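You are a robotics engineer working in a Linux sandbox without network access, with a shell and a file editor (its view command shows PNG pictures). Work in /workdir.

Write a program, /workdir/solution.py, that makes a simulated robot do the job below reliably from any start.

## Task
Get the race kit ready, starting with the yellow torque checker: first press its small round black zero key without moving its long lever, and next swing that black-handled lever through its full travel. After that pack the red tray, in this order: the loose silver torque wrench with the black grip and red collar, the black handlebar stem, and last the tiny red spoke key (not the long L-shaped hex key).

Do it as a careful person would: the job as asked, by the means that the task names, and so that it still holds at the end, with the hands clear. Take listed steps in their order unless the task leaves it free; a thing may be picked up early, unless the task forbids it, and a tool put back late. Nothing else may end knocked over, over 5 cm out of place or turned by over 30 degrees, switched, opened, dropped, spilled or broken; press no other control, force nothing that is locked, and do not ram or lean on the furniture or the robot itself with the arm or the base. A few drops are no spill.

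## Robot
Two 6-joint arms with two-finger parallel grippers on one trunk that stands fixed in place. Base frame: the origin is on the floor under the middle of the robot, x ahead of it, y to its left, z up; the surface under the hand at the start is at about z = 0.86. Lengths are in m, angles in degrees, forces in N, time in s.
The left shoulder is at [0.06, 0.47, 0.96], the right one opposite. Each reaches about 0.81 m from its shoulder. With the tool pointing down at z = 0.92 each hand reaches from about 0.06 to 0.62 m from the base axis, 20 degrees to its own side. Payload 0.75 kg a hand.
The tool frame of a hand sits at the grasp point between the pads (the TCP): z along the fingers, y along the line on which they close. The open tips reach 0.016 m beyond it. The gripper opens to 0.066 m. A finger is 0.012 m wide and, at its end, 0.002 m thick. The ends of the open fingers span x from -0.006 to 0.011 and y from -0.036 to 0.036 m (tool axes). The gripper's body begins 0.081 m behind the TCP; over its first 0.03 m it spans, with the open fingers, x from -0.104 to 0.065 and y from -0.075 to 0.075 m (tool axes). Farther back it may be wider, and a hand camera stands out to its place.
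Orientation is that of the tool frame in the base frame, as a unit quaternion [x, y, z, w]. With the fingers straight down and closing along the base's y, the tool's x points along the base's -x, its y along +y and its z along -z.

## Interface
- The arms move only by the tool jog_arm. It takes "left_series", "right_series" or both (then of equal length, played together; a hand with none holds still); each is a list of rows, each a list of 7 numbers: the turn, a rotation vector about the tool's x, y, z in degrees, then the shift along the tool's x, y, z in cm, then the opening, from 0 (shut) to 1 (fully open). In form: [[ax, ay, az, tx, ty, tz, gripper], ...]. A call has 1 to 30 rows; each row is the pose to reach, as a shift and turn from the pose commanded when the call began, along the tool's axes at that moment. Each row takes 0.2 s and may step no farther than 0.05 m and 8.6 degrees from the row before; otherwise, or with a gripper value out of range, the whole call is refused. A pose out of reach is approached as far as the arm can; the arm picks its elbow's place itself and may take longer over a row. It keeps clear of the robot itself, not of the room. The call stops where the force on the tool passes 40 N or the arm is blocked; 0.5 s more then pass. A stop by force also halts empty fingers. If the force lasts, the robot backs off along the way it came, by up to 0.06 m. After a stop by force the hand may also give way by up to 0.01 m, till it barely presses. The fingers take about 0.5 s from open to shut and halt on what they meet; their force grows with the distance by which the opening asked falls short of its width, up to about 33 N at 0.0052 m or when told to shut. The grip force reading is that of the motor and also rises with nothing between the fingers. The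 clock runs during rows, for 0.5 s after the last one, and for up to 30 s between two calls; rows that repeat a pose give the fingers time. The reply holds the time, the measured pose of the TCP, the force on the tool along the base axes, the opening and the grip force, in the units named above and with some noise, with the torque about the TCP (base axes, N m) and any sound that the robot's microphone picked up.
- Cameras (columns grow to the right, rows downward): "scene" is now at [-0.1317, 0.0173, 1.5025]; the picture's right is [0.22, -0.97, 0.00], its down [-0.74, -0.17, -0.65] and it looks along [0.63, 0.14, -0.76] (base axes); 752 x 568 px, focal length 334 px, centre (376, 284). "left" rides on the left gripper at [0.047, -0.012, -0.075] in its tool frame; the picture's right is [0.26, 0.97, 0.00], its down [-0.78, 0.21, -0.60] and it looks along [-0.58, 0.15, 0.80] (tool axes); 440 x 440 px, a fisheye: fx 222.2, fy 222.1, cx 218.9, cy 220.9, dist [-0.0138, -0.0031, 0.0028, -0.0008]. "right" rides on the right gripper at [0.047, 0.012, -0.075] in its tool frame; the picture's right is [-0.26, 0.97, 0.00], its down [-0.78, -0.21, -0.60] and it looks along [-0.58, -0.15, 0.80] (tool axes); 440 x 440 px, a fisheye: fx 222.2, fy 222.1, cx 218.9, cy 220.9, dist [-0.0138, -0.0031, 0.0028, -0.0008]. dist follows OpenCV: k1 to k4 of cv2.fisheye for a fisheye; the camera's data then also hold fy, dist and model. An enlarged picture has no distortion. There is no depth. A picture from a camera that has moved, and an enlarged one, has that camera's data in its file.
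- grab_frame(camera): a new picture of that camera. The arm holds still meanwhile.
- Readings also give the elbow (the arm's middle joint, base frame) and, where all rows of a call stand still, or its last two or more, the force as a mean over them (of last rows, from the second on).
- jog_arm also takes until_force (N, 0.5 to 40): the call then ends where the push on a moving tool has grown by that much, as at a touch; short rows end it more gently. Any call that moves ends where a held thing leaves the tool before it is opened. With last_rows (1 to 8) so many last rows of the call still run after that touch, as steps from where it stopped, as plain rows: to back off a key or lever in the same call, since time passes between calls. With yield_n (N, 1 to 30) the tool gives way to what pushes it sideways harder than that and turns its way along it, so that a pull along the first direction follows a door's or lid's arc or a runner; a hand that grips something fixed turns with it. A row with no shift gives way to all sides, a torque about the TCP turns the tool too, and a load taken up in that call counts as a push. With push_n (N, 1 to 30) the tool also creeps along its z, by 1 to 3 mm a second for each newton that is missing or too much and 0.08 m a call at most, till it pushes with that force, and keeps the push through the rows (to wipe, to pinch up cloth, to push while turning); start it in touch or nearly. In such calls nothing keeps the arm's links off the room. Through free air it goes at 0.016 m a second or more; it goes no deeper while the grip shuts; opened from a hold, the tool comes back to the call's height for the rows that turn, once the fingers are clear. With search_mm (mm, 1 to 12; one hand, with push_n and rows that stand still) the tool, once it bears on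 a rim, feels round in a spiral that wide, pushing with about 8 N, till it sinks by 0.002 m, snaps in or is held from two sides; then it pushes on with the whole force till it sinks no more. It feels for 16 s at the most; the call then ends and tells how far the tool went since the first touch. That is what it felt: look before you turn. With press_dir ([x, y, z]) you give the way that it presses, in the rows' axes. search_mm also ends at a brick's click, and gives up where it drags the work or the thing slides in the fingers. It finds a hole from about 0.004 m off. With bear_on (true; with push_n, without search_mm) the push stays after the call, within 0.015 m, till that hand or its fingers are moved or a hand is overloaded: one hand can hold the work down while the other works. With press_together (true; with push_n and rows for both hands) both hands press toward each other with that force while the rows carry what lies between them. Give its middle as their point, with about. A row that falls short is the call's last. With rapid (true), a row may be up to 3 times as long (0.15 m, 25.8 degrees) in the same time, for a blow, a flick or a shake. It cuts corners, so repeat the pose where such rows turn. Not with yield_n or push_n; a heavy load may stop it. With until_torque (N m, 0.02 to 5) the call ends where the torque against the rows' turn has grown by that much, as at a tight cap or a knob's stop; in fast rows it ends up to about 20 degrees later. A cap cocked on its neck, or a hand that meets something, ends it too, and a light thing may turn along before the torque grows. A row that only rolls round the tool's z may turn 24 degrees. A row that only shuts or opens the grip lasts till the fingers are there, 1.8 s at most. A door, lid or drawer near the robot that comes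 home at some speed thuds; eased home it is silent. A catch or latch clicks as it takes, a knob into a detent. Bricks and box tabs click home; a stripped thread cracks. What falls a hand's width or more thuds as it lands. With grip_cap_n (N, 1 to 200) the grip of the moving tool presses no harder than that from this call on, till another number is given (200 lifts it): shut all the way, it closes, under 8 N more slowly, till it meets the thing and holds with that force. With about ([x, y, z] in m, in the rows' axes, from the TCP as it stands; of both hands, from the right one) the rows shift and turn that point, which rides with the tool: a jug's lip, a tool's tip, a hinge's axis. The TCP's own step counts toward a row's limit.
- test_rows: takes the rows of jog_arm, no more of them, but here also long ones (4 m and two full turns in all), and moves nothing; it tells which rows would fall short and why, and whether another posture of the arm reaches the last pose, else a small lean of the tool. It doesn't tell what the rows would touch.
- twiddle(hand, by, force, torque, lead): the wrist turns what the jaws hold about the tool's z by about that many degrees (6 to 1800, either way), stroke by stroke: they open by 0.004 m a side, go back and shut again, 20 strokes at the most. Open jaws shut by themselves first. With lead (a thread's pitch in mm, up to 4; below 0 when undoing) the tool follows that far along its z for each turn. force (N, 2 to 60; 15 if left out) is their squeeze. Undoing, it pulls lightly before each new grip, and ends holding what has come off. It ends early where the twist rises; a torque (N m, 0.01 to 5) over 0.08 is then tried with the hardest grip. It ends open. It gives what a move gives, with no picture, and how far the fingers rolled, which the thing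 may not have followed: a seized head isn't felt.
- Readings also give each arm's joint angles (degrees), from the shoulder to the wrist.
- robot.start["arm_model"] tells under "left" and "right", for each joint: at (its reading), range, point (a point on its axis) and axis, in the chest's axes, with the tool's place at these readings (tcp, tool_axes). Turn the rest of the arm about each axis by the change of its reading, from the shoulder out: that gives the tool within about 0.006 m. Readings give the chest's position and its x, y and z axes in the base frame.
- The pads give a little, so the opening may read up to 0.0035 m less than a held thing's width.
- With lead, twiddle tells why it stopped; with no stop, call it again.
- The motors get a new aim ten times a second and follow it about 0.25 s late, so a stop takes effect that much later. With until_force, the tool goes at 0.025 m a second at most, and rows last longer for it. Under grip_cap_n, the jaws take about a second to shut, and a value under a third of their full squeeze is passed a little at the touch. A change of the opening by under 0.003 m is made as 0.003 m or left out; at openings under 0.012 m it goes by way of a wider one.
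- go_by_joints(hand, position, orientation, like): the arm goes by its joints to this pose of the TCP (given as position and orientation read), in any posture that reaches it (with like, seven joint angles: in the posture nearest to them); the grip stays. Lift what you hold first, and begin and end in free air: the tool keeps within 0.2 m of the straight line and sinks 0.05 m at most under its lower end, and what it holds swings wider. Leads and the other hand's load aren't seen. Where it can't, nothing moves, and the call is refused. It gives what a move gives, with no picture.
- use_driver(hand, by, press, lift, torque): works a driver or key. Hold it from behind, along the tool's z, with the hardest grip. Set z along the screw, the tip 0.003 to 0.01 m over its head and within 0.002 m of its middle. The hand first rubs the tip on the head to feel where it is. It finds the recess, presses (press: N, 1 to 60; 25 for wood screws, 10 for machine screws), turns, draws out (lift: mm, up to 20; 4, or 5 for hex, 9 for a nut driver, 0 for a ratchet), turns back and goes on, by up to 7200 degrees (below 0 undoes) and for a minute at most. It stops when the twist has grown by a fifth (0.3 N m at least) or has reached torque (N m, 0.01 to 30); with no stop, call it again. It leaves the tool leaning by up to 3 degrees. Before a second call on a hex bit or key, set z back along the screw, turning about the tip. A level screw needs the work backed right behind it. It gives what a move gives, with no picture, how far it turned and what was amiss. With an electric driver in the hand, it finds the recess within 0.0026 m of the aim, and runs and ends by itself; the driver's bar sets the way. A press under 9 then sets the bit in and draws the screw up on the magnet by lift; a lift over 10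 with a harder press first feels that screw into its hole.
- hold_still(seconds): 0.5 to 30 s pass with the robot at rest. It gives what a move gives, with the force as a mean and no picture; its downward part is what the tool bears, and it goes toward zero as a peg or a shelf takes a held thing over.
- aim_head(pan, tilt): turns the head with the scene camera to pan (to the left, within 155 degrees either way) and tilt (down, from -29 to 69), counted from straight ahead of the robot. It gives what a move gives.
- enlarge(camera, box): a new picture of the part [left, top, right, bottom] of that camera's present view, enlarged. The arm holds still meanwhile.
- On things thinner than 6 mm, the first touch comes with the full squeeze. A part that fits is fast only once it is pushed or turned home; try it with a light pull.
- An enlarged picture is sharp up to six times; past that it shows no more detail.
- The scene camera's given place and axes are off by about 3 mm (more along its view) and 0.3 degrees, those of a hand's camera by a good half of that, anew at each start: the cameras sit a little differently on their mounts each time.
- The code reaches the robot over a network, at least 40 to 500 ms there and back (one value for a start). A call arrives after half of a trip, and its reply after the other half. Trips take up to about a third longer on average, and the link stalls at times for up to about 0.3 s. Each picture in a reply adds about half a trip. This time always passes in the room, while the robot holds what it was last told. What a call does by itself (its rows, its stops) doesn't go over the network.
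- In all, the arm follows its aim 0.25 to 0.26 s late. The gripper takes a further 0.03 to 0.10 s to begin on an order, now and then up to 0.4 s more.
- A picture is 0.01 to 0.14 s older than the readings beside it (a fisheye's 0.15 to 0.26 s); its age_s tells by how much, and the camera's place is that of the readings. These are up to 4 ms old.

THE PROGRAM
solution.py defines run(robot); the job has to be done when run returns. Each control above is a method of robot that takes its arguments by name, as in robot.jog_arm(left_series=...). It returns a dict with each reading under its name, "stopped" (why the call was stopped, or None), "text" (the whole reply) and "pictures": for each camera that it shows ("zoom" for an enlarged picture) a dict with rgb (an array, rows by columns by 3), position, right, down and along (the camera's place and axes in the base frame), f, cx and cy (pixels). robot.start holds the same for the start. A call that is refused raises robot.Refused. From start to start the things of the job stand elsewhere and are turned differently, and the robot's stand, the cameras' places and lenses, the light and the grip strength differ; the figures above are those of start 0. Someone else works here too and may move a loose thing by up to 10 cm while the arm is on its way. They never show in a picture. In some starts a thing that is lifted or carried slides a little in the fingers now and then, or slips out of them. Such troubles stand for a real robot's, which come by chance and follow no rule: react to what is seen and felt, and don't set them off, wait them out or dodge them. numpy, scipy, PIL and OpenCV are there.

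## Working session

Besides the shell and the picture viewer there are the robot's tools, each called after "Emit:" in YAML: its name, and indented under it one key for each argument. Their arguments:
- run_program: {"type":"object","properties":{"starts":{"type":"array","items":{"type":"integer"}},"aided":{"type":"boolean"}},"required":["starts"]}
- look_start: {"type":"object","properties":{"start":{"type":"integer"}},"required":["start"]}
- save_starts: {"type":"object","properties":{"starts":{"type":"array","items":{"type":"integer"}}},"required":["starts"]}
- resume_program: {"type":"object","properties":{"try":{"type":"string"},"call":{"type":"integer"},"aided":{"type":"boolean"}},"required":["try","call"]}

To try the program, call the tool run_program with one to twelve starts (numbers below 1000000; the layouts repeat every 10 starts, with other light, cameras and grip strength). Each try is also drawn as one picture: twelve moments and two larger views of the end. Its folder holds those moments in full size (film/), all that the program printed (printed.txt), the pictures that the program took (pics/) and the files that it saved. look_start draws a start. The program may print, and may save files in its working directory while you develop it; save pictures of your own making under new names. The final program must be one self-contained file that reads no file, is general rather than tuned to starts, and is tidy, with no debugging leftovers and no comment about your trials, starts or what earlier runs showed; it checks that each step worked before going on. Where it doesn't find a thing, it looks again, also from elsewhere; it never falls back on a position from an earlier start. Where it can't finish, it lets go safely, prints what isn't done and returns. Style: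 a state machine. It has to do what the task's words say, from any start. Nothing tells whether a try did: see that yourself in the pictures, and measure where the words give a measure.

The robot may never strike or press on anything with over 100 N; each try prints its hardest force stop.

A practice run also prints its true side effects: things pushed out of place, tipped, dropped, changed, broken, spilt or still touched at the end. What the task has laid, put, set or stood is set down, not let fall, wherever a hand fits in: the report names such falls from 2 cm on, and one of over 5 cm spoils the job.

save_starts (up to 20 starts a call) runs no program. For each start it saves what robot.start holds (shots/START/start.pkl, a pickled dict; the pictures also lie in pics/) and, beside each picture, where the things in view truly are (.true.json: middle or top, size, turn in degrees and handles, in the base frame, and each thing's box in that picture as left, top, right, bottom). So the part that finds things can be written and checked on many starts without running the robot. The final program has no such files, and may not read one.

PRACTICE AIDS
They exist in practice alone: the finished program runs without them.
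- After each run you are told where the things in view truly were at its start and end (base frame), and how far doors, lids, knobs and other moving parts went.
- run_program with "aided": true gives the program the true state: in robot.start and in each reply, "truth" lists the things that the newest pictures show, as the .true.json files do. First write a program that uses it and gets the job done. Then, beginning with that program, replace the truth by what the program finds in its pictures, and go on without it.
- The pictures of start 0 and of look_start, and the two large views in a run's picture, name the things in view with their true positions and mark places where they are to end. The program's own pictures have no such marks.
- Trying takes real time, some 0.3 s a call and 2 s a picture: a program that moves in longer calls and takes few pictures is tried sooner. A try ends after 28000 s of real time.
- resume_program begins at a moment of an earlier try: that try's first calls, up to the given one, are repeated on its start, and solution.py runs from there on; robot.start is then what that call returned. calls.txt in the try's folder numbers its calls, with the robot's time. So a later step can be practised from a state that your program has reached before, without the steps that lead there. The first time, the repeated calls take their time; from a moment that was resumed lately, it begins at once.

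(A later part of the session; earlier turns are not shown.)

```bash
cd /workdir && sed -n 830,1190p solution.py
```

```text
         openings=(0.046, 0.034), widest=0.024, release=0.034,
         bite=(0.008, 0.003), depths=(FINGER_TIP,), setbacks=(0.0,), spare=(0.066, 0.036), weight=0.65),
    Item(STEM, holds=(0.004, -0.004, -0.012, 0.012, 0.019), height=0.020, core=(0.008, 0.016, 0.016), flat=True,
         sides=(0, 180), skews=(0, 8, -8), rolls=range(-36, 37, 4),
         openings=(0.064, 0.057, 0.050, 0.044), widest=0.038, release=0.048,
         bite=(0.009, -0.004), depths=(FINGER_TIP, 0.003, -0.003), setbacks=(0.0,), spare=(0.026, 0.026), weight=0.15),
    Item(SPOKE_KEY, holds=(0.0,), height=0.009, core=(0.019, 0.014, 0.006), flat=True,
         sides=(0, 90, 180, 270), skews=range(-45, 45, 9), rolls=range(-6, 7, 2),
         openings=(0.062, 0.054), widest=0.048, release=0.052,
         bite=(0.005, 0.0), depths=(FINGER_TIP,), setbacks=(0.0, 0.006, 0.012), spare=(0.024, 0.024), weight=0.0),
]


def cells_of(points):
    cells = np.round((points[..., :2] - GRID_ORIGIN) / CELL).astype(int)
    return np.clip(cells[..., 0], 0, GRID_SIZE[0] - 1), np.clip(cells[..., 1], 0, GRID_SIZE[1] - 1)


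def over_tray(tray, points, margin=0.0):
    local = (points - tray[:3, 3]) @ tray[:3, :3]
    return (np.abs(local[..., :2]) < TRAY.parts[0].half[:2] - margin).all(-1)


def floor_heights(grain_map, tray, points, cloth=CLOTH_FLAT):
    """The height of the bench, cloth or tray floor under points."""
    heights = BENCH + cloth * grain_map.cloth[cells_of(points)]
    return heights if tray is None else np.where(over_tray(tray, points), BENCH + TRAY_FLOOR, heights)


def lies_flat(pose):
    return pose[2, 3] < BENCH + 0.012


def settled(shape, pose, things, grain_map):
    """How a thing comes to rest where it is seen: flat on its floor, or leaning on other things."""
    reach = shape.corners[:, 0].max() - 0.012
    tilts = rad(np.arange(-36, 37) if reach > 0.03 else np.zeros(1))
    poses = lying(*pose[:2, 3], heading(pose), 0) @ frame([0, 0, 0], about(1, tilts))
    keel = apply(poses, np.outer(np.arange(-reach, reach, 0.002), [1, 0, 0]))
    ground = floor_heights(grain_map, dict(things).get(TRAY), keel)
    for other, place in things:
        for part in other.parts:
            low, high = apply(place, part.corners)[:, 2].min(), apply(place, part.corners)[:, 2].max()
            inside = np.concatenate([keel[..., :2], np.full_like(keel[..., 2:], (low + high) / 2)], -1)
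            under = (part.distance(apply(inverse(place), inside)) < 0) & (low < BENCH + 0.03)
            ground = np.where(under, np.maximum(ground, high), ground)
    poses[:, 2, 3] = (ground - keel[..., 2]).max(-1)
    best = np.argmin(poses[:, 2, 3] + 0.01 * np.abs(tilts))
    return poses[best] if poses[best, 2, 3] > BENCH + 0.006 else lying(*pose[:2, 3], heading(pose), ground.mean())


class Space:
    """How much room there is around the known things, what lies underneath, and where the bench is bare."""

    STEP = 0.0025
    FAR = 0.045
    CORNER = np.r_[GRID_ORIGIN, BENCH]

    def __init__(self, things, grain_map, eye):
        self.tray = dict(things).get(TRAY)
        size = np.round(np.r_[np.array(GRID_SIZE) * CELL, 0.17] / self.STEP).astype(int)
        self.room = np.full(size, self.FAR, np.float16)
        kept_clear = [(FAR_CORNERS, lying(0, 0, 0))]
        kept_clear += [(BEHIND_CHECKER, pose) for shape, pose in things if shape is CHECKER_AT_REST]
        for shape, pose in things + kept_clear:
            for part in shape.parts[shape is TRAY:]:
                self._carve(part, pose)
        self.grain_map, self.eye = grain_map, eye

    def _carve(self, part, pose):
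        corners = (apply(pose, part.corners) - self.CORNER) / self.STEP
        low = np.clip(corners.min(0) - self.FAR / self.STEP, 0, self.room.shape).astype(int)
        high = np.clip(corners.max(0) + self.FAR / self.STEP + 1, 0, self.room.shape).astype(int)
        block = tuple(slice(a, b) for a, b in zip(low, high))
        points = np.moveaxis(np.mgrid[block], 0, -1) * self.STEP + self.CORNER
        self.room[block] = np.minimum(self.room[block], part.distance((points - pose[:3, 3]) @ pose[:3, :3]))

    def clearance(self, points):
        cells = np.clip(((points - self.CORNER) / self.STEP + 0.5).astype(np.int32), 0, np.array(self.room.shape) - 1)
        return self.room[cells[..., 0], cells[..., 1], cells[..., 2]].astype(float)

    def floor(self, points, cloth=CLOTH_FLAT):
        return floor_heights(self.grain_map, self.tray, points, cloth)

    def swept(self, poses, outline, ways):
        """The least clearance of an outline carried from each pose along its way out."""
        points, ways = apply(poses, outline), ways[..., None, :]
        return np.min([self.clearance(points + share * ways).min(-1) for share in (0, 0.2, 0.45, 0.7, 1)], 0)

    def elbow_room(self, shapes):
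        """Distance over the bench to anything that is not bare, counting the given things as gone."""
        bare = self.grain_map.bare.astype(np.uint8)
        for shape, pose in shapes:
            for part in shape.parts:
                rays = apply(pose, part.corners) - self.eye
                flat = self.eye + rays * (BENCH - self.eye[2]) / rays[:, 2:]
                hull = cv2.convexHull(np.stack(cells_of(flat)[::-1], -1).astype(np.int32))
                cv2.fillConvexPoly(bare, hull, 1)
                cv2.polylines(bare, [hull], True, 1, 14)
        bare = cv2.morphologyEx(bare, cv2.MORPH_CLOSE, square(9))
        bare[self.grain_map.points[..., 0] < self.grain_map.front + 0.03] = 0
        return cv2.distanceTransform(bare, cv2.DIST_L2, 3) * CELL


def shortfall(value, wanted, scale, least):
    """The cost of having less of something than wanted; infinite below the least that will do."""
    return np.where(value < least, np.inf, (np.maximum(wanted - value, 0) / scale) ** 2)


def stretch_cost(spare, wanted):
    return shortfall(spare, wanted + 0.035, 0.03, 0.008) + shortfall(spare, wanted, 0.005, 0)


def tightness_cost(clearance):
    return shortfall(clearance, 0.013, 0.005, 0.0012) + shortfall(clearance, 0.006, 0.0015, 0)


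def combinations(*choices):
    return [grid.ravel() for grid in np.meshgrid(*(np.array(list(c), float) for c in choices), indexing="ij")]


def grasps(item, pose, arm, space):
    """The ways for one arm to take a thing: tool poses, grips (tool poses in the frame of the thing
    once it is held), ways in and out, jaw openings and costs."""
    variants = (item.skews, item.rolls, item.openings, item.depths, item.setbacks)
    side, pitch, hold, skew, roll, opening, depth, setback = combinations(
        item.sides, range(-48, 49, 4), item.holds, *variants)
    turned = pointing_down(rad(side + skew), rad(pitch), rad(roll))
    axes = pose[:3, :3] @ turned
    point = apply(pose, np.stack(np.broadcast_arrays(hold, 0, item.height), -1))
    across = axes[..., 1] * opening[:, None]
    floor = np.max([space.floor(point + share * across, CLOTH_RIPPLED) for share in (0.5, 0, -0.5)], 0)
    dip = 0.007 * np.abs(axes[:, 2, 0]) + (opening / 2 + 0.002) * np.abs(axes[:, 2, 1])
    bite = np.minimum((np.minimum(point[:, 2] - floor, item.height) - dip - TIP_GAP) / -axes[:, 2, 2], depth)

    def around(middle, tool_axes):
        along = (bite - FINGER_TIP)[:, None] - np.outer(setback, [1, 1, 0])
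        return frame(middle - FINGER_MIDDLE * tool_axes[..., 0] + along * tool_axes[..., 2], tool_axes)

    tools = around(point, axes)
    grips = around(apply(inverse(pose), point), pointing_down(rad(side), rad(pitch)) if item.flat else turned)
    ways_in = HOVER * axes[..., 2] / axes[:, 2:, 2]
    cost = ((pitch / 28) ** 2 + shortfall(-np.abs(pitch), -40, 3, -90) + 0.2 * (pitch < 0)
            + 2 * (roll / max(item.rolls)) ** 2 + (rad(skew) * item.shape.radius / 0.0065) ** 2
            + ((hold - item.holds[0]) / 0.014) ** 2 + (setback / 0.005) ** 2
            + shortfall(bite, item.bite[0], 0.003, item.bite[1])
            + shortfall(opening / 2 - np.abs(turned[..., 1]) @ item.core, 0.013, 0.004, 0.003)
            + stretch_cost(arm.linkage.spare(tools), item.spare[0])
            + shortfall(arm.linkage.spare(shifted(tools, ways_in)), 0, 1, 0.008))
    for gap in item.openings:
        some, hand = np.isfinite(cost) & (opening == gap), Gripper(gap)
        if some.any():
            body = apply(tools[some], hand.body)
            cost[some] += shortfall(space.clearance(apply(tools[some], hand.between)).min(-1), 0, 1, 0.001)
            cost[some] += tightness_cost(np.min([space.swept(tools[some], hand.outline, ways_in[some]),
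                                                 item.shape.distance(apply(inverse(pose), body)).min(-1) - 0.004,
                                                 body[..., 2].min(-1) - BENCH - 0.008], 0))
    per_grip = np.arange(len(cost)).reshape(-1, np.prod([len(each) for each in variants]))
    best = np.take_along_axis(per_grip, np.argsort(cost[per_grip])[:, :6], 1).ravel()
    best = best[np.isfinite(cost[best])]
    tools, ways_in, along = tools[best], ways_in[best], pose[:3, 0]
    ways_out = np.array([HOVER * UP + 0 * ways_in, HOVER * UP + np.outer(ways_in @ along, along),
                         (HOVER * UP + ways_in) / 2, ways_in])
    leaving = np.array([0.3 * k + stretch_cost(arm.linkage.spare(shifted(tools, ways)) + 0.004, item.spare[0]) / 2
                        + tightness_cost(np.minimum(space.swept(tools, Gripper(item.width).outline, ways),
                                                    space.swept(pose, item.shape.outline, ways) + 0.003) + 0.006)
                        for k, ways in enumerate(ways_out)]).reshape(len(ways_out), -1)
    return SimpleNamespace(tools=tools, grips=grips[best], openings=opening[best], costs=cost[best] + leaving.min(0),
                           ways_in=ways_in, ways_out=ways_out[leaving.argmin(0), np.arange(len(best))])


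def tray_spots(item, origin, space):
    """Poses of a thing on the tray's floor and their costs. With things still to come, the corner that
    the far arm can reach is left free. What has fallen into the tray is laid anew, clear of where it fell."""
    turns = (0, 3, -3, 180, 183, 177) if item.shape is WRENCH else range(0, 360, 15)
    step = 0.008 if item.shape is WRENCH else 0.016
    x, y, yaw = combinations(np.arange(-8, 9) * step, np.arange(-11, 12) * step, turns)
    poses = space.tray @ lying(x, y, rad(yaw), TRAY_FLOOR)
    poses = poses[over_tray(space.tray, apply(poses, item.shape.outline), 0.006).all(-1)]
    room = space.swept(poses, item.shape.outline, HOVER * UP)
    from_origin = np.linalg.norm(poses[:, :2, 3] - origin[:2, 3], axis=1)
    cost = shortfall(room, 0.024, 0.007, 0.004) + shortfall(from_origin, 0.05, 0.005, 0)
    if item is not ITEMS[-1]:
        distance = np.linalg.norm(poses[:, :2, 3] - [0.06, -0.47 * np.sign(space.tray[1, 3])], axis=1)
        cost += (distance.max() - distance) / 0.08
    return poses[np.isfinite(cost)], cost[np.isfinite(cost)]


def bench_spots(item, pose, space, taker):
    """Poses on the bare bench where a thing can be left for the other arm, and their costs."""
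    x, y, yaw = combinations(np.arange(0.22, 0.56, 0.015), np.arange(-0.24, 0.25, 0.015), range(0, 360, 15))
    poses = lying(x, y, rad(yaw))
    points = apply(poses, item.shape.outline)
    room = space.elbow_room([(item.shape, pose)])[cells_of(points)].min(-1)
    keep = room > 0.004
    poses, points, room = poses[keep], points[keep], room[keep]
    floors = space.floor(points)
    poses[:, 2, 3] = floors.mean(-1)
    on_cloth = cv2.blur(space.grain_map.cloth.astype(np.float32), (50, 50))[cells_of(poses[:, :3, 3])]
    from_edge = poses[:, 0, 3] - space.grain_map.front
    cost = shortfall(room, 0.02, 0.012, 0) + 2 * on_cloth + shortfall(from_edge, 0.16, 0.05, 0)
    if item.shape is SPOKE_KEY:
        cost += 2 * (np.ptp(floors, axis=-1) > 0)
    yaw, pitch = combinations(item.sides, range(0, 43, 7))
    tools = poses[:, None] @ frame([0, 0, item.height + 0.008], pointing_down(rad(yaw), rad(pitch)))
    onward = (pitch / 28) ** 2 + stretch_cost(taker.linkage.spare(tools) - 0.01, item.spare[0])
    chosen = tools[np.arange(len(poses)), onward.argmin(1)]
    cost += onward.min(1) + tightness_cost(space.swept(chosen, Gripper(item.openings[0]).outline, HOVER * UP))
    return poses[np.isfinite(cost)], cost[np.isfinite(cost)]


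def best_setting(item, arm, starts, grips, grip_costs, spots, spot_costs, space):
    """The cheapest pairing of a grip (tool pose in the thing's frame, taken at a tool pose among starts)
    with a spot: cost and both indices."""
    linkage, best = arm.linkage, (np.inf, 0, 0)
    if not len(grips) or not len(spots):
        return best
    wrists = apply(spots, grips[:, :3, 3] - linkage.hand * grips[:, :3, 2]) + HOVER * UP - linkage.shoulder
    bound = (spot_costs[:, None] + grip_costs
             + stretch_cost(linkage.upper + linkage.fore - np.linalg.norm(wrists, axis=-1), item.spare[1])).ravel()
    order = np.argsort(bound)[:min(np.isfinite(bound).sum(), 12000)]
    outline = Gripper(item.release).outline
    for batch in np.array_split(order, max(len(order) // 400, 1)):
        if not len(batch) or bound[batch[0]] >= best[0]:
            break
        spot_index, grip_index = np.divmod(batch, len(grips))
        tools = spots[spot_index] @ grips[grip_index]
        usable = (tools[:, 2, 2] < -0.6) & (linkage.spare(tools) > 0) & (linkage.spare(shifted(tools, HOVER * UP)) > 0)
        twist = linkage.joints(tools)[0][:, 5] - linkage.joints(starts[grip_index])[0][:, 5]
        cost = (np.where(usable, bound[batch], np.inf) + 0.1 * twist ** 2
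                + tightness_cost(space.swept(tools, outline, HOVER * UP) - 0.003))
        k = cost.argmin()
        best = min(best, (cost[k], grip_index[k], spot_index[k]))
    return best


def likeness(poses, others):
    """For each pose, how closely it repeats any of the others: 1 for each that is the same."""
    apart = np.linalg.norm(poses[:, None, :3] - np.reshape(others, (-1, 4, 4))[:, :3], axis=2) @ [2.0, 2.0, 0.0, 30.0]
    return np.exp(-apart).sum(1)


def plan_move(item, pose, arms, space, failed, relays):
    """The cheapest way to bring a thing to the tray, or to a spot from where the other arm can.
    Tool poses like those that have failed cost extra, and so does each further relay."""
    in_tray, plans, relay_cost = tray_spots(item, pose, space), [], 3.0 + 6 * relays
    options = {arm: grasps(item, pose, arm, space) for arm in arms}

    def consider(arm, spots, extra, relay):
        each = options[arm]
        costs = each.costs + 4 * likeness(each.tools, failed)
        cost, grip, place = best_setting(item, arm, each.tools, each.grips, costs, *spots, space)
        if np.isfinite(cost):
            plans.append(SimpleNamespace(
                cost=cost + extra, arm=arm, relay=relay, tool=each.tools[grip], grip=each.grips[grip],
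                way_in=each.ways_in[grip], way_out=each.ways_out[grip], opening=each.openings[grip],
                origin=pose, spots=spots, goal=spots[0][place], put=None, blocked=[], inspections=0))

    if len(in_tray[0]):
        for arm in arms:
            consider(arm, in_tray, 0.0, False)
        taker = max(arms, key=lambda arm: arm.side * space.tray[1, 3])
        giver = next(arm for arm in arms if arm is not taker)
        if min([plan.cost for plan in plans], default=np.inf) > relay_cost + in_tray[1].min():
            consider(giver, bench_spots(item, pose, space, taker), relay_cost + in_tray[1].min(), True)
    return min(plans, key=lambda plan: plan.cost, default=None)


def plan_goal(item, plan, held, space):
    """Where to set a thing down, given how it now sits in the hand, and the tool's pose there. It keeps to the
    planned spot unless that has become worse. A thing that has swivelled in the fingers may be left
    to swivel back as it meets its floor."""
    spots, costs = plan.spots if plan.relay else tray_spots(item, plan.origin, space)
    costs = costs - 2 * likeness(spots, [plan.goal]) + 12 * likeness(spots, plan.blocked)
    swivels = np.linspace(0, 1, 5) * rotvec((held @ plan.grip)[:3, :3])[1]
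    pads = frame([FINGER_MIDDLE, 0, FINGER_TIP - item.bite[0]])
    grips = inverse(pads @ frame([0, 0, 0], about(1, -swivels)) @ inverse(pads) @ held)
    starts = np.array([plan.arm.pose] * len(grips))
    cost, grip, place = best_setting(item, plan.arm, starts, grips, (swivels / rad(10)) ** 2, spots, costs, space)
    if not np.isfinite(cost):
        raise Trouble(f"there is no place for the {item.shape.name} as it is held")
    goal, put = spots[place], spots[place] @ grips[grip]
    return goal, shifted(put, max(goal[2, 3] - apply(put, Gripper(item.width).outline)[:, 2].min(), 0) * UP)


def plan_shove(item, pose, arms, space):
    """For a thing that no hand can get round: the arm, and the tool poses between which its shut
    fingers push the thing to where it is easiest to take."""
    yaw, pitch, roll = combinations(range(0, 360, 15), range(0, 45, 6), range(-24, 25, 8))
    axes, hand, choices = pointing_down(rad(yaw), rad(pitch), rad(roll)), Gripper(0).outline, []
    for side, distance in zip(*combinations(item.sides, (0.05, 0.08, 0.11))):
        way = about(2, heading(pose) + rad(side))[:, 0]
        goal, push = shifted(pose, distance * way), (distance + 0.012) * way
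        tip = spot(pose, item.height * UP) - (item.shape.radius + 0.022) * way
        starts = frame(tip - axes @ [FINGER_MIDDLE, 0, FINGER_TIP], axes)
        ends = shifted(starts, push)
        room = np.min([space.swept(starts, hand, push), space.swept(starts, hand, HOVER * UP),
                       space.swept(ends, hand, HOVER * UP),
                       item.shape.distance(apply(inverse(pose) @ starts, hand)).min(-1)], 0)
        visited = np.array([shifted(tools, rise * UP) for tools in (starts, ends) for rise in (0, HOVER)])
        spares = np.array([arm.linkage.spare(visited).min(0) for arm in arms])
        costs = tightness_cost(room) + (pitch / 28) ** 2 + (roll / 20) ** 2 + stretch_cost(spares, 0.026)
        at_rest, on_the_way = (space.swept(pose, item.shape.outline, length * way) for length in (0, distance))
        unhindered = on_the_way > min(at_rest, 0) - 0.008
        if np.isfinite(costs.min()) and unhindered and goal[0, 3] > space.grain_map.front + 0.08:
            which, best = np.unravel_index(costs.argmin(), costs.shape)
            taking = min(grasps(item, goal, arm, space).costs.min(initial=100.0) for arm in arms)
            choices.append((costs.min() + taking, arms[which], starts[best], ends[best]))
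    if not choices:
        raise Trouble(f"no hand can get at the {item.shape.name} where it lies")
    return min(choices, key=lambda choice: choice[0])[1:]


def route(linkage, start, end, outline, space, least_rise):
    """The lowest arc between two tool poses on which an outline keeps clear, even where the arm sags."""
    choices = []
    for rise in least_rise + np.array([0.0, 0.015, 0.03, 0.045, 0.06, 0.08, 0.11]):
        path = linkage.arc(start, end, rise)
        points = apply(path[::2], outline)
        away = np.minimum(*(np.linalg.norm(points - points[k], axis=-1).max(-1) for k in (0, -1)))
        points[..., 2] -= np.minimum(away / 3, 0.015)[:, None]
        room = np.minimum(space.clearance(points), points[..., 2] - BENCH - 0.03).min(-1)
        lack = np.max(np.minimum(0.016, min(room[0], room[-1]) - 0.003 + away / 4) - room)
        choices.append((max(lack, 0), rise, path))
        if lack <= 0:
            break
    return min(choices, key=lambda choice: choice[:2])[2]


def facing(arm, x, y, z, pitch, turn=0.0):
    """Tool poses that head away from an arm's shoulder, then turned about the upright."""
    shoulder = arm.linkage.shoulder
    axes = pointing_down(np.arctan2(y - shoulder[1], x - shoulder[0]) + turn, pitch)
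    return frame(np.stack(np.broadcast_arrays(x, y, z), -1), axes)


def vantage_points(arm, grain_map):
    """Poses, well apart, from which the hand camera sees much of the bench's grain."""
    x, y = combinations(np.arange(0.26, 0.35, 0.02), arm.side * np.arange(-0.06, 0.43, 0.02))
    worth = cv2.blur(grain_map.trust, (200, 200))[cells_of(np.stack([x, y], -1))]
    for turn in rad(arm.side * np.array([35, 0, -50, 20, -20, 50])):
        poses = facing(arm, x, y, BENCH + 0.17, rad(18), turn)
        best = np.where(arm.linkage.spare(poses) > 0.04, worth, -1).argmax()
        worth = worth * (1 - 0.7 * np.exp(-np.hypot(x - x[best], y - y[best]) / 0.15))
        yield poses[best]


def footholds(arm, space):
    """Tool poses in which the fingertips stand on bare wood, those with the most room first."""
    x, y = combinations(np.arange(0.26, 0.43, 0.02), arm.side * np.arange(0.0, 0.49, 0.02))
    poses, cells = facing(arm, x, y, BENCH + FINGER_TIP, rad(12)), cells_of(np.stack([x, y], -1))
    wood = cv2.blur(space.grain_map.trust * ~space.grain_map.cloth, (130, 130))[cells]
    usable = ((space.elbow_room([])[cells] > 0.05) & (arm.linkage.spare(poses) > 0.07) & ~space.grain_map.cloth[cells]
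              & (space.swept(poses, Gripper(arm.gap).outline, HOVER * UP) > 0.02))
    return poses[usable][np.argsort(-wood[usable])]


# ---------------------------------------------------------------- arms

ARRIVED = 0.0018
BEYOND_FRICTION = 10.0
```

```bash
cd /workdir && sed -n 1190,1530p solution.py
```

```text
BEYOND_FRICTION = 10.0


class Calibration:
    """Kalman estimate of what parts an arm's readings from the truth: joint offsets, the place of
    the map and the seat of the hand camera."""

    PRIOR = np.r_[rad([1, 1, 1, 2, 2, 4]), [0.005] * 3, rad([0.4] * 3), 0.0012, 0.0012, 0.0025, rad([0.25] * 3)]
    DRIFT = np.r_[rad([0.3] * 6), [0.002] * 3, [0] * 9]
    SCATTER = np.r_[[0.0007] * 3, rad([0.2] * 3)]
    GIVE = np.r_[[0.004] * 3, rad([0.9] * 3)]

    def __init__(self, linkage):
        self.linkage = linkage
        self.state = np.zeros(18)
        self.covariance = np.diag(self.PRIOR ** 2)
        self.views, self.last_view, self.touched = 0, np.eye(4), False

    def _effects(self, read):
        """How each unknown nudges the pose of the tool, as the hand camera would tell it."""
        _, points, axes = self.linkage.chain(self.linkage.joints(read)[0])
        tcp, tool, none = read[:3, 3], read[:3, :3], np.zeros((3, 3))
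        return np.block([[np.cross(axes, tcp - points).T, np.eye(3), np.cross(np.eye(3), tcp - [0.4, 0, BENCH]).T,
                          tool, np.cross(tool.T, -tool @ CAMERA_SEAT).T],
                         [axes.T, none, np.eye(3), none, tool]])

    def true(self, read):
        return nudged(read, self._effects(read)[:, :12] @ self.state[:12])

    def read(self, true):
        """The reading at which the tool truly has this pose."""
        read = true
        for _ in range(3):
            read = nudged(read, offset(self.true(read), true))
        return read

    def place(self, camera, read, free, grain_map):
        """Learn from a hand camera's picture if it matches the map, and give it its true pose."""
        travel, self.last_view = np.linalg.norm(offset(self.last_view, read) * [1, 1, 1, 0.15, 0.15, 0.15]), read
        self.covariance = self.covariance + np.diag(self.DRIFT ** 2) * min(travel / 0.4, 1)
        effects, mount = self._effects(read), inverse(read) @ camera.pose
        guess = nudged(read, effects @ self.state)
        spread = np.sqrt(np.diag(effects @ self.covariance @ effects.T) + self.SCATTER ** 2)
        found = grain_map.locate(camera, mount, guess, free, spread * (2.0 if self.views else 1.0))
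        if found:
            noise = np.diag(self.SCATTER ** 2) + 4 * np.linalg.inv(found[1] + 1e-3 * np.eye(6))
            self.views += self._learn(effects, offset(guess, found[0]), noise, 40)
        camera.pose = nudged(read, effects @ self.state) @ mount

    def touch(self, camera, read, free, grain_map, hand):
        """Learn how the camera is seated above the fingertips, from a picture taken while they stand on the bench."""
        effects, mount = self._effects(read), inverse(read) @ camera.pose
        found = grain_map.locate(camera, mount, nudged(read, effects @ self.state), free, self.GIVE)
        if found:
            seat = effects[2:3] * (np.arange(18) >= 12)
            height = apply(found[0], hand.outline)[:, 2].min() - BENCH
            self.touched = self._learn(seat, height - seat @ self.state, self.SCATTER[2] ** 2, 9)

    def _learn(self, effects, surprise, noise, most):
        """Take in a measurement unless it is too unlikely. Tells whether it was taken."""
        weight = np.linalg.inv(effects @ self.covariance @ effects.T + noise)
        if surprise @ weight @ surprise > most:
            return False
        gain = self.covariance @ effects.T @ weight
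        self.state = self.state + gain @ surprise
        self.covariance = self.covariance - gain @ effects @ self.covariance
        return True


class Arm:
    """One arm, moved in true poses. Its soft joints sag and stick, so commands lead the wanted pose:
    by what the arm now trails, by its droop there, and by each joint's dead band in the way that it is to turn."""

    DROOP = np.array([0, 0, 0.045, 0, 0, 0])
    DEAD_BAND = rad([0.18, 0.9, 0.35, 0, 0, 0])
    MOST_LEAD = np.r_[[0.008] * 3, rad([6] * 3)]

    def __init__(self, robot, hand):
        self.robot, self.hand, self.reply = robot, hand, robot.start
        self.linkage = Linkage(robot.start["arm_model"][hand], np.array(robot.start["chest position"]))
        self.calibration, self.white_balance = Calibration(self.linkage), WhiteBalance()
        self.side = 1 if hand == "left" else -1
        self.command, self.slack, self.free_lead = self.read, np.zeros(6), np.zeros(6)
        self.opening, self.load, self.stopped = 1.0, 0.0, False

    @property
    def read(self):
        axes = Rotation.from_quat(self.reply[self.hand + "_orientation"]).as_matrix()
        return frame(self.reply[self.hand + "_position"], axes)

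    @property
    def pose(self):
        return self.calibration.true(self.read)

    @property
    def gap(self):
        return self.reply[self.hand + "_finger_gap"]

    @property
    def force(self):
        return np.array(self.reply[self.hand + "_ft_force"])

    @property
    def lead(self):
        """How far the command runs ahead of the arm, apart from droop and dead bands."""
        return offset(self.read, self._turned(self.command, -self.slack)) - self._droop(self.read)

    @property
    def silhouette(self):
        """The links and the hand as shapes with their poses."""
        shoulder, elbow, wrist = 1000 * self.linkage.chain(self.linkage.joints(self.read)[0])[1][1:4]
        links = Shape("arm", [rod(ANY, shoulder, elbow, 55), rod(ANY, elbow, wrist, 42)])
        return [(links, np.eye(4)), (Gripper(self.gap), self.pose)]

    def _droop(self, read):
        return self.DROOP * (1 + self.load) * np.sum((read[:2, 3] - self.linkage.shoulder[:2]) ** 2)

    def _turned(self, pose, turns):
        return self.linkage.chain(self.linkage.joints(pose)[0] + turns)[0]

    def _play(self, commands):
        """Run through commanded poses. Tells whether the last one was reached without a stop."""
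        commands = self.linkage.within_reach(np.array(commands))
        for first in range(0, len(commands), 30):
            part = commands[first:first + 30]
            rows = [[*np.degrees(rotvec(step[:3, :3])), *(100 * step[:3, 3]), self.opening]
                    for step in inverse(self.command) @ part]
            self.reply = self.robot.jog_arm(**{self.hand + "_series": np.round(rows, 4).tolist()})
            for turn in np.diff(self.linkage.joints(np.array([self.command, *part]))[0], axis=0):
                self.slack = np.clip(self.slack + turn, -self.DEAD_BAND, self.DEAD_BAND)
            self.command = part[-1]
            lag = offset(self.read, self.command)
            self.stopped = bool(self.reply["stopped"] or any("out of reach" in key for key in self.reply)
                                or np.linalg.norm(lag[:3]) > 0.08 or np.linalg.norm(lag[3:]) > rad(12))
            if self.stopped:
                self.command, self.slack = self.read, np.zeros(6)
                return False
        return True

    def follow(self, path, relax=False):
        """Run through true poses. With relax, or after a stop, the lead goes back to what it was in free air."""
        lead, slack, angles, commands = self.lead, self.slack, self.linkage.joints(self.read)[0], []
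        for pose in path:
            read = self.calibration.read(pose)
            before, angles = angles, self.linkage.joints(read)[0]
            slack = np.clip(slack + 6 * (angles - before), -self.DEAD_BAND, self.DEAD_BAND)
            lead = (lead + self.free_lead) / 2 if relax or self.stopped else lead
            command = self._turned(self.linkage.within_reach(nudged(read, lead + self._droop(read))), slack)
            commands += straight(commands[-1] if commands else self.command, command, 0.047, rad(8.2))
        return self._play(commands)

    def move(self, goal, relax=False):
        """Go straight to a pose."""
        return self.follow(straight(self.pose, goal, 0.012, rad(4)), relax)

    def rise(self, level):
        """Go straight up until the hand is at least this high."""
        for _ in range(5):
            if self.pose[2, 3] > level - 0.008 and not self.stopped:
                return
            self.move(shifted(self.pose, max(level - self.pose[2, 3], 0.005) * UP))
        raise Trouble(f"the {self.hand} hand does not come up")

    def descend(self, goal, way=UP, wary=0.006):
        """Come down a way to a pose in steps, short ones within wary of it, until something holds
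        the hand up. Returns the height left."""
        height, stalls = self.pose[2, 3] - goal[2, 3], -1
        for _ in range(40):
            if height < ARRIVED or stalls > 2:
                break
            step = min(height - ARRIVED / 4, 0.003 if stalls > 0 else np.clip(height - wary, 0.003, 0.010))
            self.move(shifted(goal, (height - step) * way / way[2]))
            before, height = height, self.pose[2, 3] - goal[2, 3]
            pressing = self.stopped or self.force[2] > BEYOND_FRICTION
            stalls = stalls + 1 + 2 * pressing if before - height < 0.4 * step else 0
        return height

    def ease(self):
        """Stop pushing on whatever the hand touches."""
        eased = nudged(self.read, self.free_lead + self._droop(self.read))
        self._play(straight(self.command, eased))
        self.slack = np.zeros(6)

    def grip(self, gap):
        self.opening = float(np.clip(gap / FULL_GAP, 0, 1))
        return self._play([self.command] * 4)

    def look(self, grain_map):
        """What the hand camera sees past the fingers, from its true pose. The hand has to be in free air."""
        self.reply = self.robot.hold_still(seconds=0.5)
        if not self.stopped:
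            self.free_lead = np.clip(self.lead, -self.MOST_LEAD, self.MOST_LEAD)
        camera, free = self._picture()
        self.calibration.place(camera, self.read, free, grain_map)
        return Sight([camera], free)

    def feel_bench(self, standing, grain_map):
        """Touch the bare bench lightly at a pose in which the fingertips should stand on it, and learn if they do."""
        self.descend(shifted(standing, 0.005 * UP))
        free_force = self.force[2]
        for _ in range(14):
            self.move(shifted(standing, (self.pose[2, 3] - standing[2, 3] - 0.0015) * UP))
            free_force = max(free_force, self.force[2]) if self.pose[2, 3] > standing[2, 3] + 0.004 else free_force
            if self.force[2] > free_force + 6 or self.stopped:
                self.reply = self.robot.hold_still(seconds=0.5)
                camera, free = self._picture()
                self.calibration.touch(camera, self.read, free, grain_map, Gripper(self.gap))
                break
        self.move(shifted(standing, HOVER * UP), relax=True)

    def _picture(self):
        camera = self.white_balance.corrected(self.robot.grab_frame(camera=self.hand)["pictures"][self.hand])
        return camera, Gripper(self.gap).leaves_free(camera, self.read)


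# ---------------------------------------------------------------- the job

THINGS = (CHECKER_AT_REST, TRAY, WRENCH, STEM, SPOKE_KEY)
LEVER_TRAVEL = rad(30)
LEVER_HOLD = frame([0, -0.238, 0.085], pointing_down(rad(90), rad(27), rad(-30)))
EMPTY_GAP = 0.0075
TOO_TIGHT = 35
MOST_ROUNDS = 10


class State(Enum):
    PREPARE = auto()
    SURVEY = auto()
    CALIBRATE = auto()
    SEARCH = auto()
    DECIDE = auto()
    PRESS_ZERO = auto()
    SWING_LEVER = auto()
    APPROACH = auto()
    SHOVE = auto()
    GRASP = auto()
    INSPECT = auto()
    CARRY = auto()
    SET_DOWN = auto()
    RECOVER = auto()
    FINISH = auto()
    DONE = auto()


class Job:
    """The state machine. Each state is a method that returns the next state, or raises Trouble."""

    AFTER_TROUBLE = {State.PREPARE: State.FINISH, State.RECOVER: State.FINISH, State.FINISH: State.DONE}

    def __init__(self, robot):
        self.robot = robot
        self.arms = [Arm(robot, hand) for hand in HANDS]
        self.scene, self.white_balance = Camera(robot.start["pictures"]["scene"]), WhiteBalance()
        self.grain_map = None
        self.places, self.last_places, self.close_ups = {}, {}, {}
        self.zeroed = self.swung = False
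        self.packed = {}
        self.item = self.plan = self.held = None
        self.failed_grasps = []
        self.rounds = self.relays = self.most_done = 0

    def run(self):
        state = State.PREPARE
        while state is not State.DONE:
            try:
                state = getattr(self, state.name.lower())()
            except (Trouble, self.robot.Refused, ValueError, cv2.error) as trouble:
                print(f"{state.name.lower()}: {trouble}")
                state = self.AFTER_TROUBLE.get(state, State.RECOVER)
        undone = [step for step, done in self.checklist() if not done]
        print("Not done: " + "; ".join(undone) if undone else "The race kit is ready.")

    def checklist(self):
        return ([("press the zero key", self.zeroed), ("swing the lever", self.swung)]
                + [(f"pack the {item.shape.name}", item.shape in self.packed) for item in ITEMS])

    # ------------------------------------------------------------ seeing

    def others(self, *left_out):
        return [(shape, pose) for shape, pose in self.places.items() if shape not in left_out]

    def space(self, *left_out):
        return Space(self.others(*left_out), self.grain_map, self.scene.eye)

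    def in_tray(self, shape, pose):
        return lies_flat(pose) and over_tray(self.places[TRAY], apply(pose, shape.outline), -0.006).all()

    def enlarged(self, points, margin=0.0):
        """An enlargement by the head camera of where some points appear."""
        pixels = self.scene.project(np.vstack([np.array(points) - margin, np.array(points) + margin]))
        corners = np.clip([pixels.min(0), pixels.max(0)], 0, np.array(self.scene.rgb.shape[1::-1]) - 1)
        reply = self.robot.enlarge(camera="scene", box=[int(v) for v in corners.ravel()])
        return self.white_balance.corrected(reply["pictures"]["zoom"])

    def from_head(self, cameras):
        return Sight(cameras, in_the_way=[piece for arm in self.arms for piece in arm.silhouette])

    def locate(self, shape, sight, middle, half):
        """Look for a thing within a rectangle, and note its place if it is there. Of two like matches,
        the likelier is the one that has stayed where it was, or that lies flat. If a hand camera did
        not find it there, that close-up tells whether it is propped up on something."""
        others, close_up = self.others(shape), self.close_ups.pop(shape, None)
        last = None if close_up else self.last_places.get(shape)

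        def at_rest(match):
            for _ in range(0 if shape in (CHECKER_AT_REST, TRAY) else 3):
                resting = settled(shape, match.pose, others, self.grain_map)
                if np.linalg.norm(offset(match.pose, resting)) > 0.001:
                    match = fit(shape, resting, [sight], others)
            return match

        def likelihood(match):
            stayed = last is not None and np.linalg.norm(offset(last, match.pose)[:2]) < 0.02
            on_bench = match.pose[0, 3] > self.grain_map.front
            return (match.merit() + 0.15 * stayed + 0.1 * lies_flat(match.pose)) * on_bench

        matches = find(shape, sight, others, middle, half)
        if last is not None:
            matches.append(fit(shape, last, [sight], others))
        match = max(map(at_rest, matches), key=likelihood)
        if shape in (WRENCH, STEM) and likelihood(match) < 0.85:
            raised = [pose for each in matches for pose in propped(shape, each.pose, sight.eye)[1:]]
            match = max(match, *(at_rest(fit(shape, pose, [sight], others)) for pose in raised), key=likelihood)
        if shape in (WRENCH, STEM) and close_up:
            in_depth = fit_in_depth(shape, match.pose, [sight, close_up], others)
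            if in_depth.merit() > 1.1 * GOOD_MATCH and not lies_flat(in_depth.pose):
                match = in_depth
        if shape is SPOKE_KEY:
            match = confirm_key(match, sight, others)
        if match.merit() > GOOD_MATCH:
            self.places[shape] = match.pose
        return match.merit() > GOOD_MATCH

    def sighted(self, shape, arm, point):
        """How far from its known place the hand camera sees a point of a thing. That is the error
        of the hand, unless it is so large that the thing must have been moved."""
        known, sight = self.places[shape], arm.look(self.grain_map)
        if shape is SPOKE_KEY and self.in_tray(shape, known):
            match = find_slit(sight, self.others(shape), known, 0.02)
        else:
            match = fit(shape, known, [sight], self.others(shape))
```

```bash
cd /workdir && sed -n 1530,1875p solution.py
```

```text
            match = fit(shape, known, [sight], self.others(shape))
        change = frame(match.pose[:3, 3] - known[:3, 3]) if shape is SPOKE_KEY else match.pose @ inverse(known)
        shift = spot(change, point) - point
        if match.merit() < 0.8 * GOOD_MATCH or np.linalg.norm(shift) > 0.018 or abs(heading(change)) > rad(8):
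            self.close_ups[shape] = sight
            raise Trouble(f"the {shape.name} is not where it was")
        return shift

    def lever_angle(self, guess):
        """How far the lever has swung, as the head camera sees it past the hand."""
        checker = self.places[CHECKER_AT_REST]
        guessed = checker @ lying(0, 0, -guess, 0)
        sight = self.from_head([self.enlarged(apply(guessed, LEVER.corners), 0.03)])
        match = fit(LEVER, guessed, [sight], [(CHECKER, checker)], (5,), checker)
        return -heading(inverse(checker) @ match.pose) if match.merit() > 0.6 * GOOD_MATCH else 0.0

    def follow_tray(self, sight):
        """Make sure of the tray's place. If it has been moved, so has what is in it or is meant for it."""
        before = self.places[TRAY]
        others = self.others(TRAY, self.item.shape) + [(self.item.shape, self.plan.arm.pose @ self.held)]
        match = fit(TRAY, before, [sight], others)
        if match.quality < 0.75:
            match = max(match, *find(TRAY, sight, others, before[:3, 3], 0.13), key=Match.merit)
        if match.merit() < 0.8 * GOOD_MATCH:
            raise Trouble("the tray is not to be seen")
        after = lying(*match.pose[:2, 3], heading(before) + wrapped(heading(match.pose) - heading(before), np.pi))
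        if np.linalg.norm(apply(after, TRAY.corners) - apply(before, TRAY.corners), axis=1).max() > 0.004:
            change = after @ inverse(before)
            for shape in (TRAY, *self.packed):
                self.places[shape] = change @ self.places[shape]
            self.plan.goal = change @ self.plan.goal

    # ------------------------------------------------------------ moving

    def go(self, arm, goal):
        """Travel to a pose over the known things. A stop lets the arm sink, so it then rises and tries higher."""
        loaded = self.held is not None and arm is self.plan.arm
        load = [self.item.shape] if loaded else []
        outline = np.vstack([Gripper(arm.gap).outline] + [apply(self.held, shape.outline) for shape in load])
        space = self.space(*load)
        level = min(arm.pose[2, 3], goal[2, 3])
        for step, rise in ((0.03, 0.0), (0.03, 0.015), (0.015, 0.03), (0.015, 0.05)):
            path = route(arm.linkage, arm.pose, goal, outline, space, rise)
            arrived = arm.follow(paced(path, step), relax=True)
            if loaded:
                self.check_hold()
            arm.rise(goal[2, 3] if arrived else level + 0.01)
            if arrived:
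                return
        raise Trouble(f"the {arm.hand} arm does not get through")

    def park(self, arm):
        goal = frame([0.22, 0.5 * arm.side, 1.12], pointing_down(0))
        if np.linalg.norm(offset(arm.pose, goal)[:3]) > 0.04:
            self.go(arm, goal)

    def nearer_arm(self, point):
        return min(self.arms, key=lambda arm: np.linalg.norm(point - arm.linkage.shoulder))

    def check_hold(self):
        if self.plan.arm.gap < EMPTY_GAP:
            self.held, self.plan.arm.load = None, 0.0
            raise Trouble(f"the {self.item.shape.name} is not in the fingers")

    def let_go(self, arm, gap):
        """Open the fingers without pushing, and draw them back and up."""
        arm.load = 0.0
        arm.ease()
        arm.grip(max(gap, arm.gap + 0.010))
        clear = shifted(arm.pose, -0.025 * arm.pose[:3, 2])
        arm.follow(straight(arm.pose, clear, 0.01) + straight(clear, shifted(clear, 0.06 * UP), 0.015), relax=True)
        arm.rise(clear[2, 3] + 0.06)

    def free_hands(self):
        """Put back what is still held, and draw the hands out from among the things."""
        if self.held is not None:
            with suppress(Trouble):
                self.go(self.plan.arm, shifted(self.plan.tool, self.plan.way_out))
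        if self.held is not None:
            self.plan.arm.descend(shifted(self.plan.tool, -0.16 * self.plan.way_out), self.plan.way_out, 0.018)
            self.held = None
        for arm in self.arms:
            if arm.pose[2, 3] < BENCH + 0.12:
                self.let_go(arm, arm.gap)

    # ------------------------------------------------------------ states: finding out

    def prepare(self):
        self.robot.aim_head(pan=0, tilt=48)
        self.scene = Camera(self.robot.grab_frame(camera="scene")["pictures"]["scene"])
        return State.SURVEY

    def survey(self):
        """With both hands out of the way, find everything with the head camera."""
        self.rounds += 1
        if self.rounds > MOST_ROUNDS:
            return State.FINISH
        for arm in self.arms:
            self.park(arm)
        tiles = [self.enlarged([[x, y + dy, BENCH] for x in (0.18, 0.78) for dy in (-0.18, 0.18)])
                 for y in (0, -0.33, 0.33)]
        sight, self.grain_map = self.from_head(tiles), GrainMap(tiles)
        self.last_places, self.places = self.places, {}
        for shape in THINGS:
            self.locate(shape, sight, (self.grain_map.front + 0.235, 0.0), (0.21, 0.52))
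        return State.CALIBRATE

    def calibrate(self):
        """Show each hand camera the bench until the hand's true pose is known, and feel the bench's height."""
        for arm in self.arms:
            for pose in vantage_points(arm, self.grain_map):
                if arm.calibration.views < 3:
                    self.go(arm, pose)
                    arm.look(self.grain_map)
            if arm.calibration.views >= 2 and not arm.calibration.touched and not self.packed:
                for standing in footholds(arm, self.space())[:1]:
                    self.go(arm, shifted(standing, 0.05 * UP))
                    arm.look(self.grain_map)
                    arm.feel_bench(standing, self.grain_map)
            self.park(arm)
            if arm.calibration.views < 2:
                raise Trouble(f"the {arm.hand} hand cannot find itself over the bench")
        return State.SEARCH

    def search(self):
        """Look from above with the hand cameras for whatever the head camera did not find."""
        for arm in self.arms:
            for x, y in ((0.30, 0.30), (0.46, 0.22), (0.54, 0.06), (0.34, 0.05)):
                missing = [shape for shape in THINGS if shape not in self.places]
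                if missing:
                    self.go(arm, arm.linkage.within_reach(facing(arm, x, y * arm.side, BENCH + 0.17, rad(25)), 0.03))
                    sight = arm.look(self.grain_map)
                    for shape in missing:
                        self.locate(shape, sight, arm.pose[:3, 3], 0.18)
            self.park(arm)
        return State.DECIDE

    def decide(self):
        """Check what is packed and pick the next step. What was set down in the tray and is seen
        nowhere else is hidden there; what has slipped into it stays, if it cannot be laid anew."""
        for shape in (CHECKER_AT_REST, TRAY):
            if shape not in self.places:
                raise Trouble(f"the {shape.name} is not to be seen")
        for shape in list(self.packed):
            if not self.in_tray(shape, self.places.setdefault(shape, self.packed[shape])):
                del self.packed[shape]
        shape = self.item and self.item.shape
        if self.rounds > 3 and shape in self.places and self.in_tray(shape, self.places[shape]):
            self.packed[shape] = self.places[shape]
        done = sum(done for _, done in self.checklist())
        if done > self.most_done:
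            self.most_done, self.rounds, self.relays, self.failed_grasps = done, 0, 0, []
        if not self.zeroed:
            return State.PRESS_ZERO
        if not self.swung:
            return State.SWING_LEVER
        self.item = next((item for item in ITEMS if item.shape not in self.packed), None)
        return State.APPROACH if self.item else State.FINISH

    # ------------------------------------------------------------ states: the torque checker

    def press_zero(self):
        """Press the zero key with shut fingers that lean away from the lever, until it has clicked."""
        top = spot(self.places[CHECKER_AT_REST], ZERO_KEY.middle) + 0.005 * UP
        arm = self.nearer_arm(top)
        axes = self.places[CHECKER_AT_REST][:3, :3] @ pointing_down(rad(-40 * arm.side), rad(28))
        touch = frame(top - axes @ [FINGER_MIDDLE, 0, FINGER_TIP], axes)
        arm.grip(0)
        self.go(arm, shifted(touch, 0.06 * UP))
        touch = shifted(touch, self.sighted(CHECKER_AT_REST, arm, top))
        for height in (0.035, 0.018, 0.008):
            arm.move(shifted(touch, height * UP))
        light, pushes_since_click = arm.force[2], 0
        for _ in range(14):
            went = arm.move(shifted(arm.pose, -0.003 * UP))
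            self.zeroed |= "click" in arm.reply.get("heard", "")
            pushes_since_click += self.zeroed
            if not went or pushes_since_click > 2 or arm.force[2] - light > 28:
                break
        arm.move(shifted(touch, 0.06 * UP), relax=True)
        if not self.zeroed:
            raise Trouble("the zero key did not click")
        return State.DECIDE

    def swing_lever(self):
        """Take the sprung lever by its handle, draw it round to its stop and ease it back."""
        checker = self.places[CHECKER_AT_REST]
        hold = checker @ LEVER_HOLD
        arm = self.nearer_arm(hold[:3, 3])

        def turned():
            x, y, _ = spot(inverse(checker), arm.pose[:3, 3])
            return np.arctan2(-x, -y)

        def draw(step, give_way=True):
            """Carry the hand round the pivot, giving way to forces along the lever and upright."""
            pose = arm.pose
            along = (pose[:3, 3] - checker[:3, 3]) * [1, 1, 0]
            along /= np.linalg.norm(along)
            give = give_way * (0.0002 * (arm.force @ along) * along + 0.0004 * arm.force[2] * UP)
            arm.follow([checker @ lying(0, 0, -step * share, 0) @ inverse(checker) @ shifted(pose, give * share)
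                        for share in (0.25, 0.5, 0.75, 1)])

        self.go(arm, shifted(hold, -0.07 * hold[:3, 2]))
        arm.grip(FULL_GAP)
        arm.look(self.grain_map)
        for distance in (0.03, 0.01, 0):
            arm.move(shifted(hold, -distance * hold[:3, 2]))
        arm.grip(0)
        if not 0.015 < arm.gap < 0.028:
            raise Trouble("the lever's handle is not in the fingers")
        for _ in range(12):
            if turned() < LEVER_TRAVEL - rad(5):
                draw(rad(3.5))
        angle, stalls = self.lever_angle(turned()), 0
        for _ in range(12):
            short = angle < LEVER_TRAVEL - rad(2.5)
            draw(rad(1.5 if short else 0.7), give_way=short or arm.stopped)
            before, angle = angle, max(angle, self.lever_angle(turned()))
            stalls = stalls + 1 if angle < before + rad(0.2) else 0
            self.swung = angle > LEVER_TRAVEL - rad(1)
            if arm.gap < 0.015 or self.swung and (stalls > 1 or arm.stopped):
                break
        for _ in range(14):
            if turned() > rad(0.7) and arm.gap > 0.015:
                draw(-min(turned(), rad(4)))
        arm.grip(FULL_GAP)
        arm.move(shifted(arm.pose, -0.07 * arm.pose[:3, 2]), relax=True)
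        if not self.swung:
            raise Trouble(f"the lever went only {np.degrees(angle):.0f} degrees")
        return State.SURVEY

    # ------------------------------------------------------------ states: packing

    def approach(self):
        """Choose arm, grip and goal for the next thing, and go over it."""
        shape = self.item.shape
        if shape not in self.places:
            raise Trouble(f"the {shape.name} is not to be seen")
        self.plan = plan_move(
            self.item, self.places[shape], self.arms, self.space(shape), self.failed_grasps, self.relays)
        if self.plan is None or self.plan.cost > TOO_TIGHT and self.rounds < 5:
            return State.SHOVE
        self.plan.arm.grip(self.plan.opening)
        self.go(self.plan.arm, shifted(self.plan.tool, self.plan.way_in))
        return State.GRASP

    def shove(self):
        """Push a thing that is hemmed in out into the open."""
        shape = self.item.shape
        arm, start, end = plan_shove(self.item, self.places[shape], self.arms, self.space(shape))
        arm.grip(0)
        self.go(arm, shifted(start, HOVER * UP))
        error = self.sighted(shape, arm, self.places[shape][:3, 3])
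        if arm.descend(shifted(start, error)) < 0.007:
            arm.move(shifted(end, error))
        return State.RECOVER

    def grasp(self):
        """Close in on the thing, looking again on the way, then take and lift it."""
        plan, arm, shape = self.plan, self.plan.arm, self.item.shape
        self.failed_grasps.append(plan.tool)
        for share in (0.5, 0.0):
            tool = shifted(plan.tool, self.sighted(shape, arm, plan.tool[:3, 3]))
            short = arm.descend(shifted(tool, share * plan.way_in), plan.way_in, 0.0 if share else 0.006)
            if short > 0.007:
                raise Trouble(f"the fingers do not get round the {shape.name}")
        if short > ARRIVED:
            arm.ease()
        arm.grip(0)
        self.check_hold()
        if arm.gap > self.item.widest:
            raise Trouble(f"there is more than the {shape.name} in the fingers")
        self.held = shifted(inverse(plan.grip), spot(inverse(arm.pose), tool[:3, 3]) * [1, 0, 1])
        plan.tool, arm.load = tool, self.item.weight
        arm.move(shifted(tool, plan.way_out), relax=True)
        self.check_hold()
        arm.rise(tool[2, 3] + HOVER)
        self.failed_grasps.pop()
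        return State.INSPECT

    def inspect(self):
        """See how the thing sits in the fingers, where the tray is and where the thing can go."""
        plan, arm, shape = self.plan, self.plan.arm, self.item.shape
        plan.inspections += 1
        if plan.inspections > 8 or len(plan.blocked) > 2:
            raise Trouble(f"the {shape.name} does not come to rest where it should")
        near = arm.look(self.grain_map)
        self.check_hold()
        points = apply(arm.pose @ self.held, shape.corners)
        around_tray = np.empty((0, 3)) if plan.relay else apply(self.places[TRAY], 1.4 * TRAY.corners)
        far = self.from_head([self.enlarged(np.vstack([points, around_tray]), 0.03)])
        if not plan.relay:
            self.follow_tray(far)
        match = fit(shape, arm.pose @ self.held, [near, far], self.others(shape), (0, 2, 4), arm.pose)
        if match.merit() > 0.8 * GOOD_MATCH:
            self.held = inverse(arm.pose) @ match.pose
        elif shape is not SPOKE_KEY:
            raise Trouble(f"the {shape.name} has shifted too far in the fingers")
        plan.goal, plan.put = plan_goal(self.item, plan, self.held, self.space(shape))
        away = offset(arm.pose, plan.put)
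        return State.SET_DOWN if np.linalg.norm(away[:2]) < 0.012 and np.linalg.norm(away[3:]) < rad(6) else State.CARRY

    def carry(self):
        plan = self.plan
        hanging = plan.goal[2, 3] - apply(plan.put @ self.held, self.item.shape.corners)[:, 2].min()
        self.go(plan.arm, shifted(plan.put, (HOVER + hanging) * UP))
        return State.INSPECT

    def set_down(self):
        """Lower the thing till it rests. Let go if that is at the height of its floor, else lift it again."""
        plan, arm, shape = self.plan, self.plan.arm, self.item.shape
        height = arm.descend(shifted(plan.put, -0.012 * UP), wary=0.018) - 0.012
        self.check_hold()
        if height > 0.009:
            plan.blocked.append(plan.goal)
            arm.move(shifted(plan.put, HOVER * UP), relax=True)
            arm.rise(plan.put[2, 3] + HOVER)
            return State.INSPECT
        self.places[shape], self.held = plan.goal, None
        self.relays += plan.relay
        if not plan.relay:
            self.packed[shape] = plan.goal
        self.let_go(arm, self.item.release)
        return State.SURVEY

    # ------------------------------------------------------------ states: ending

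    def recover(self):
        self.free_hands()
        return State.SURVEY

    def finish(self):
        self.free_hands()
        for arm in self.arms:
            self.park(arm)
        return State.DONE


def run(robot):
    Job(robot).run()
```

```bash
cd /workdir && sed -i 's/\btrial\b/candidate/g' src/30_things.py && dev/build.sh final && grep -n "candidate\|trial" solution.py && awk 'length>120' solution.py | wc -l && cp solution.py dev/final_ctx9.py && md5sum solution.py
```

```text
1870 solution.py
661:                while (candidate := score(values + step * move)) > best:
662:                    values, best = values + step * move, candidate
685:        candidate = placed(values)
686:        return sum(view.gain(shape, candidate) for view in views) - 1e-6 / cell ** 2 * (values ** 2).sum() / 4
0
40da0cd82af8de65e7daa29f4f7ba7b5  solution.py
```

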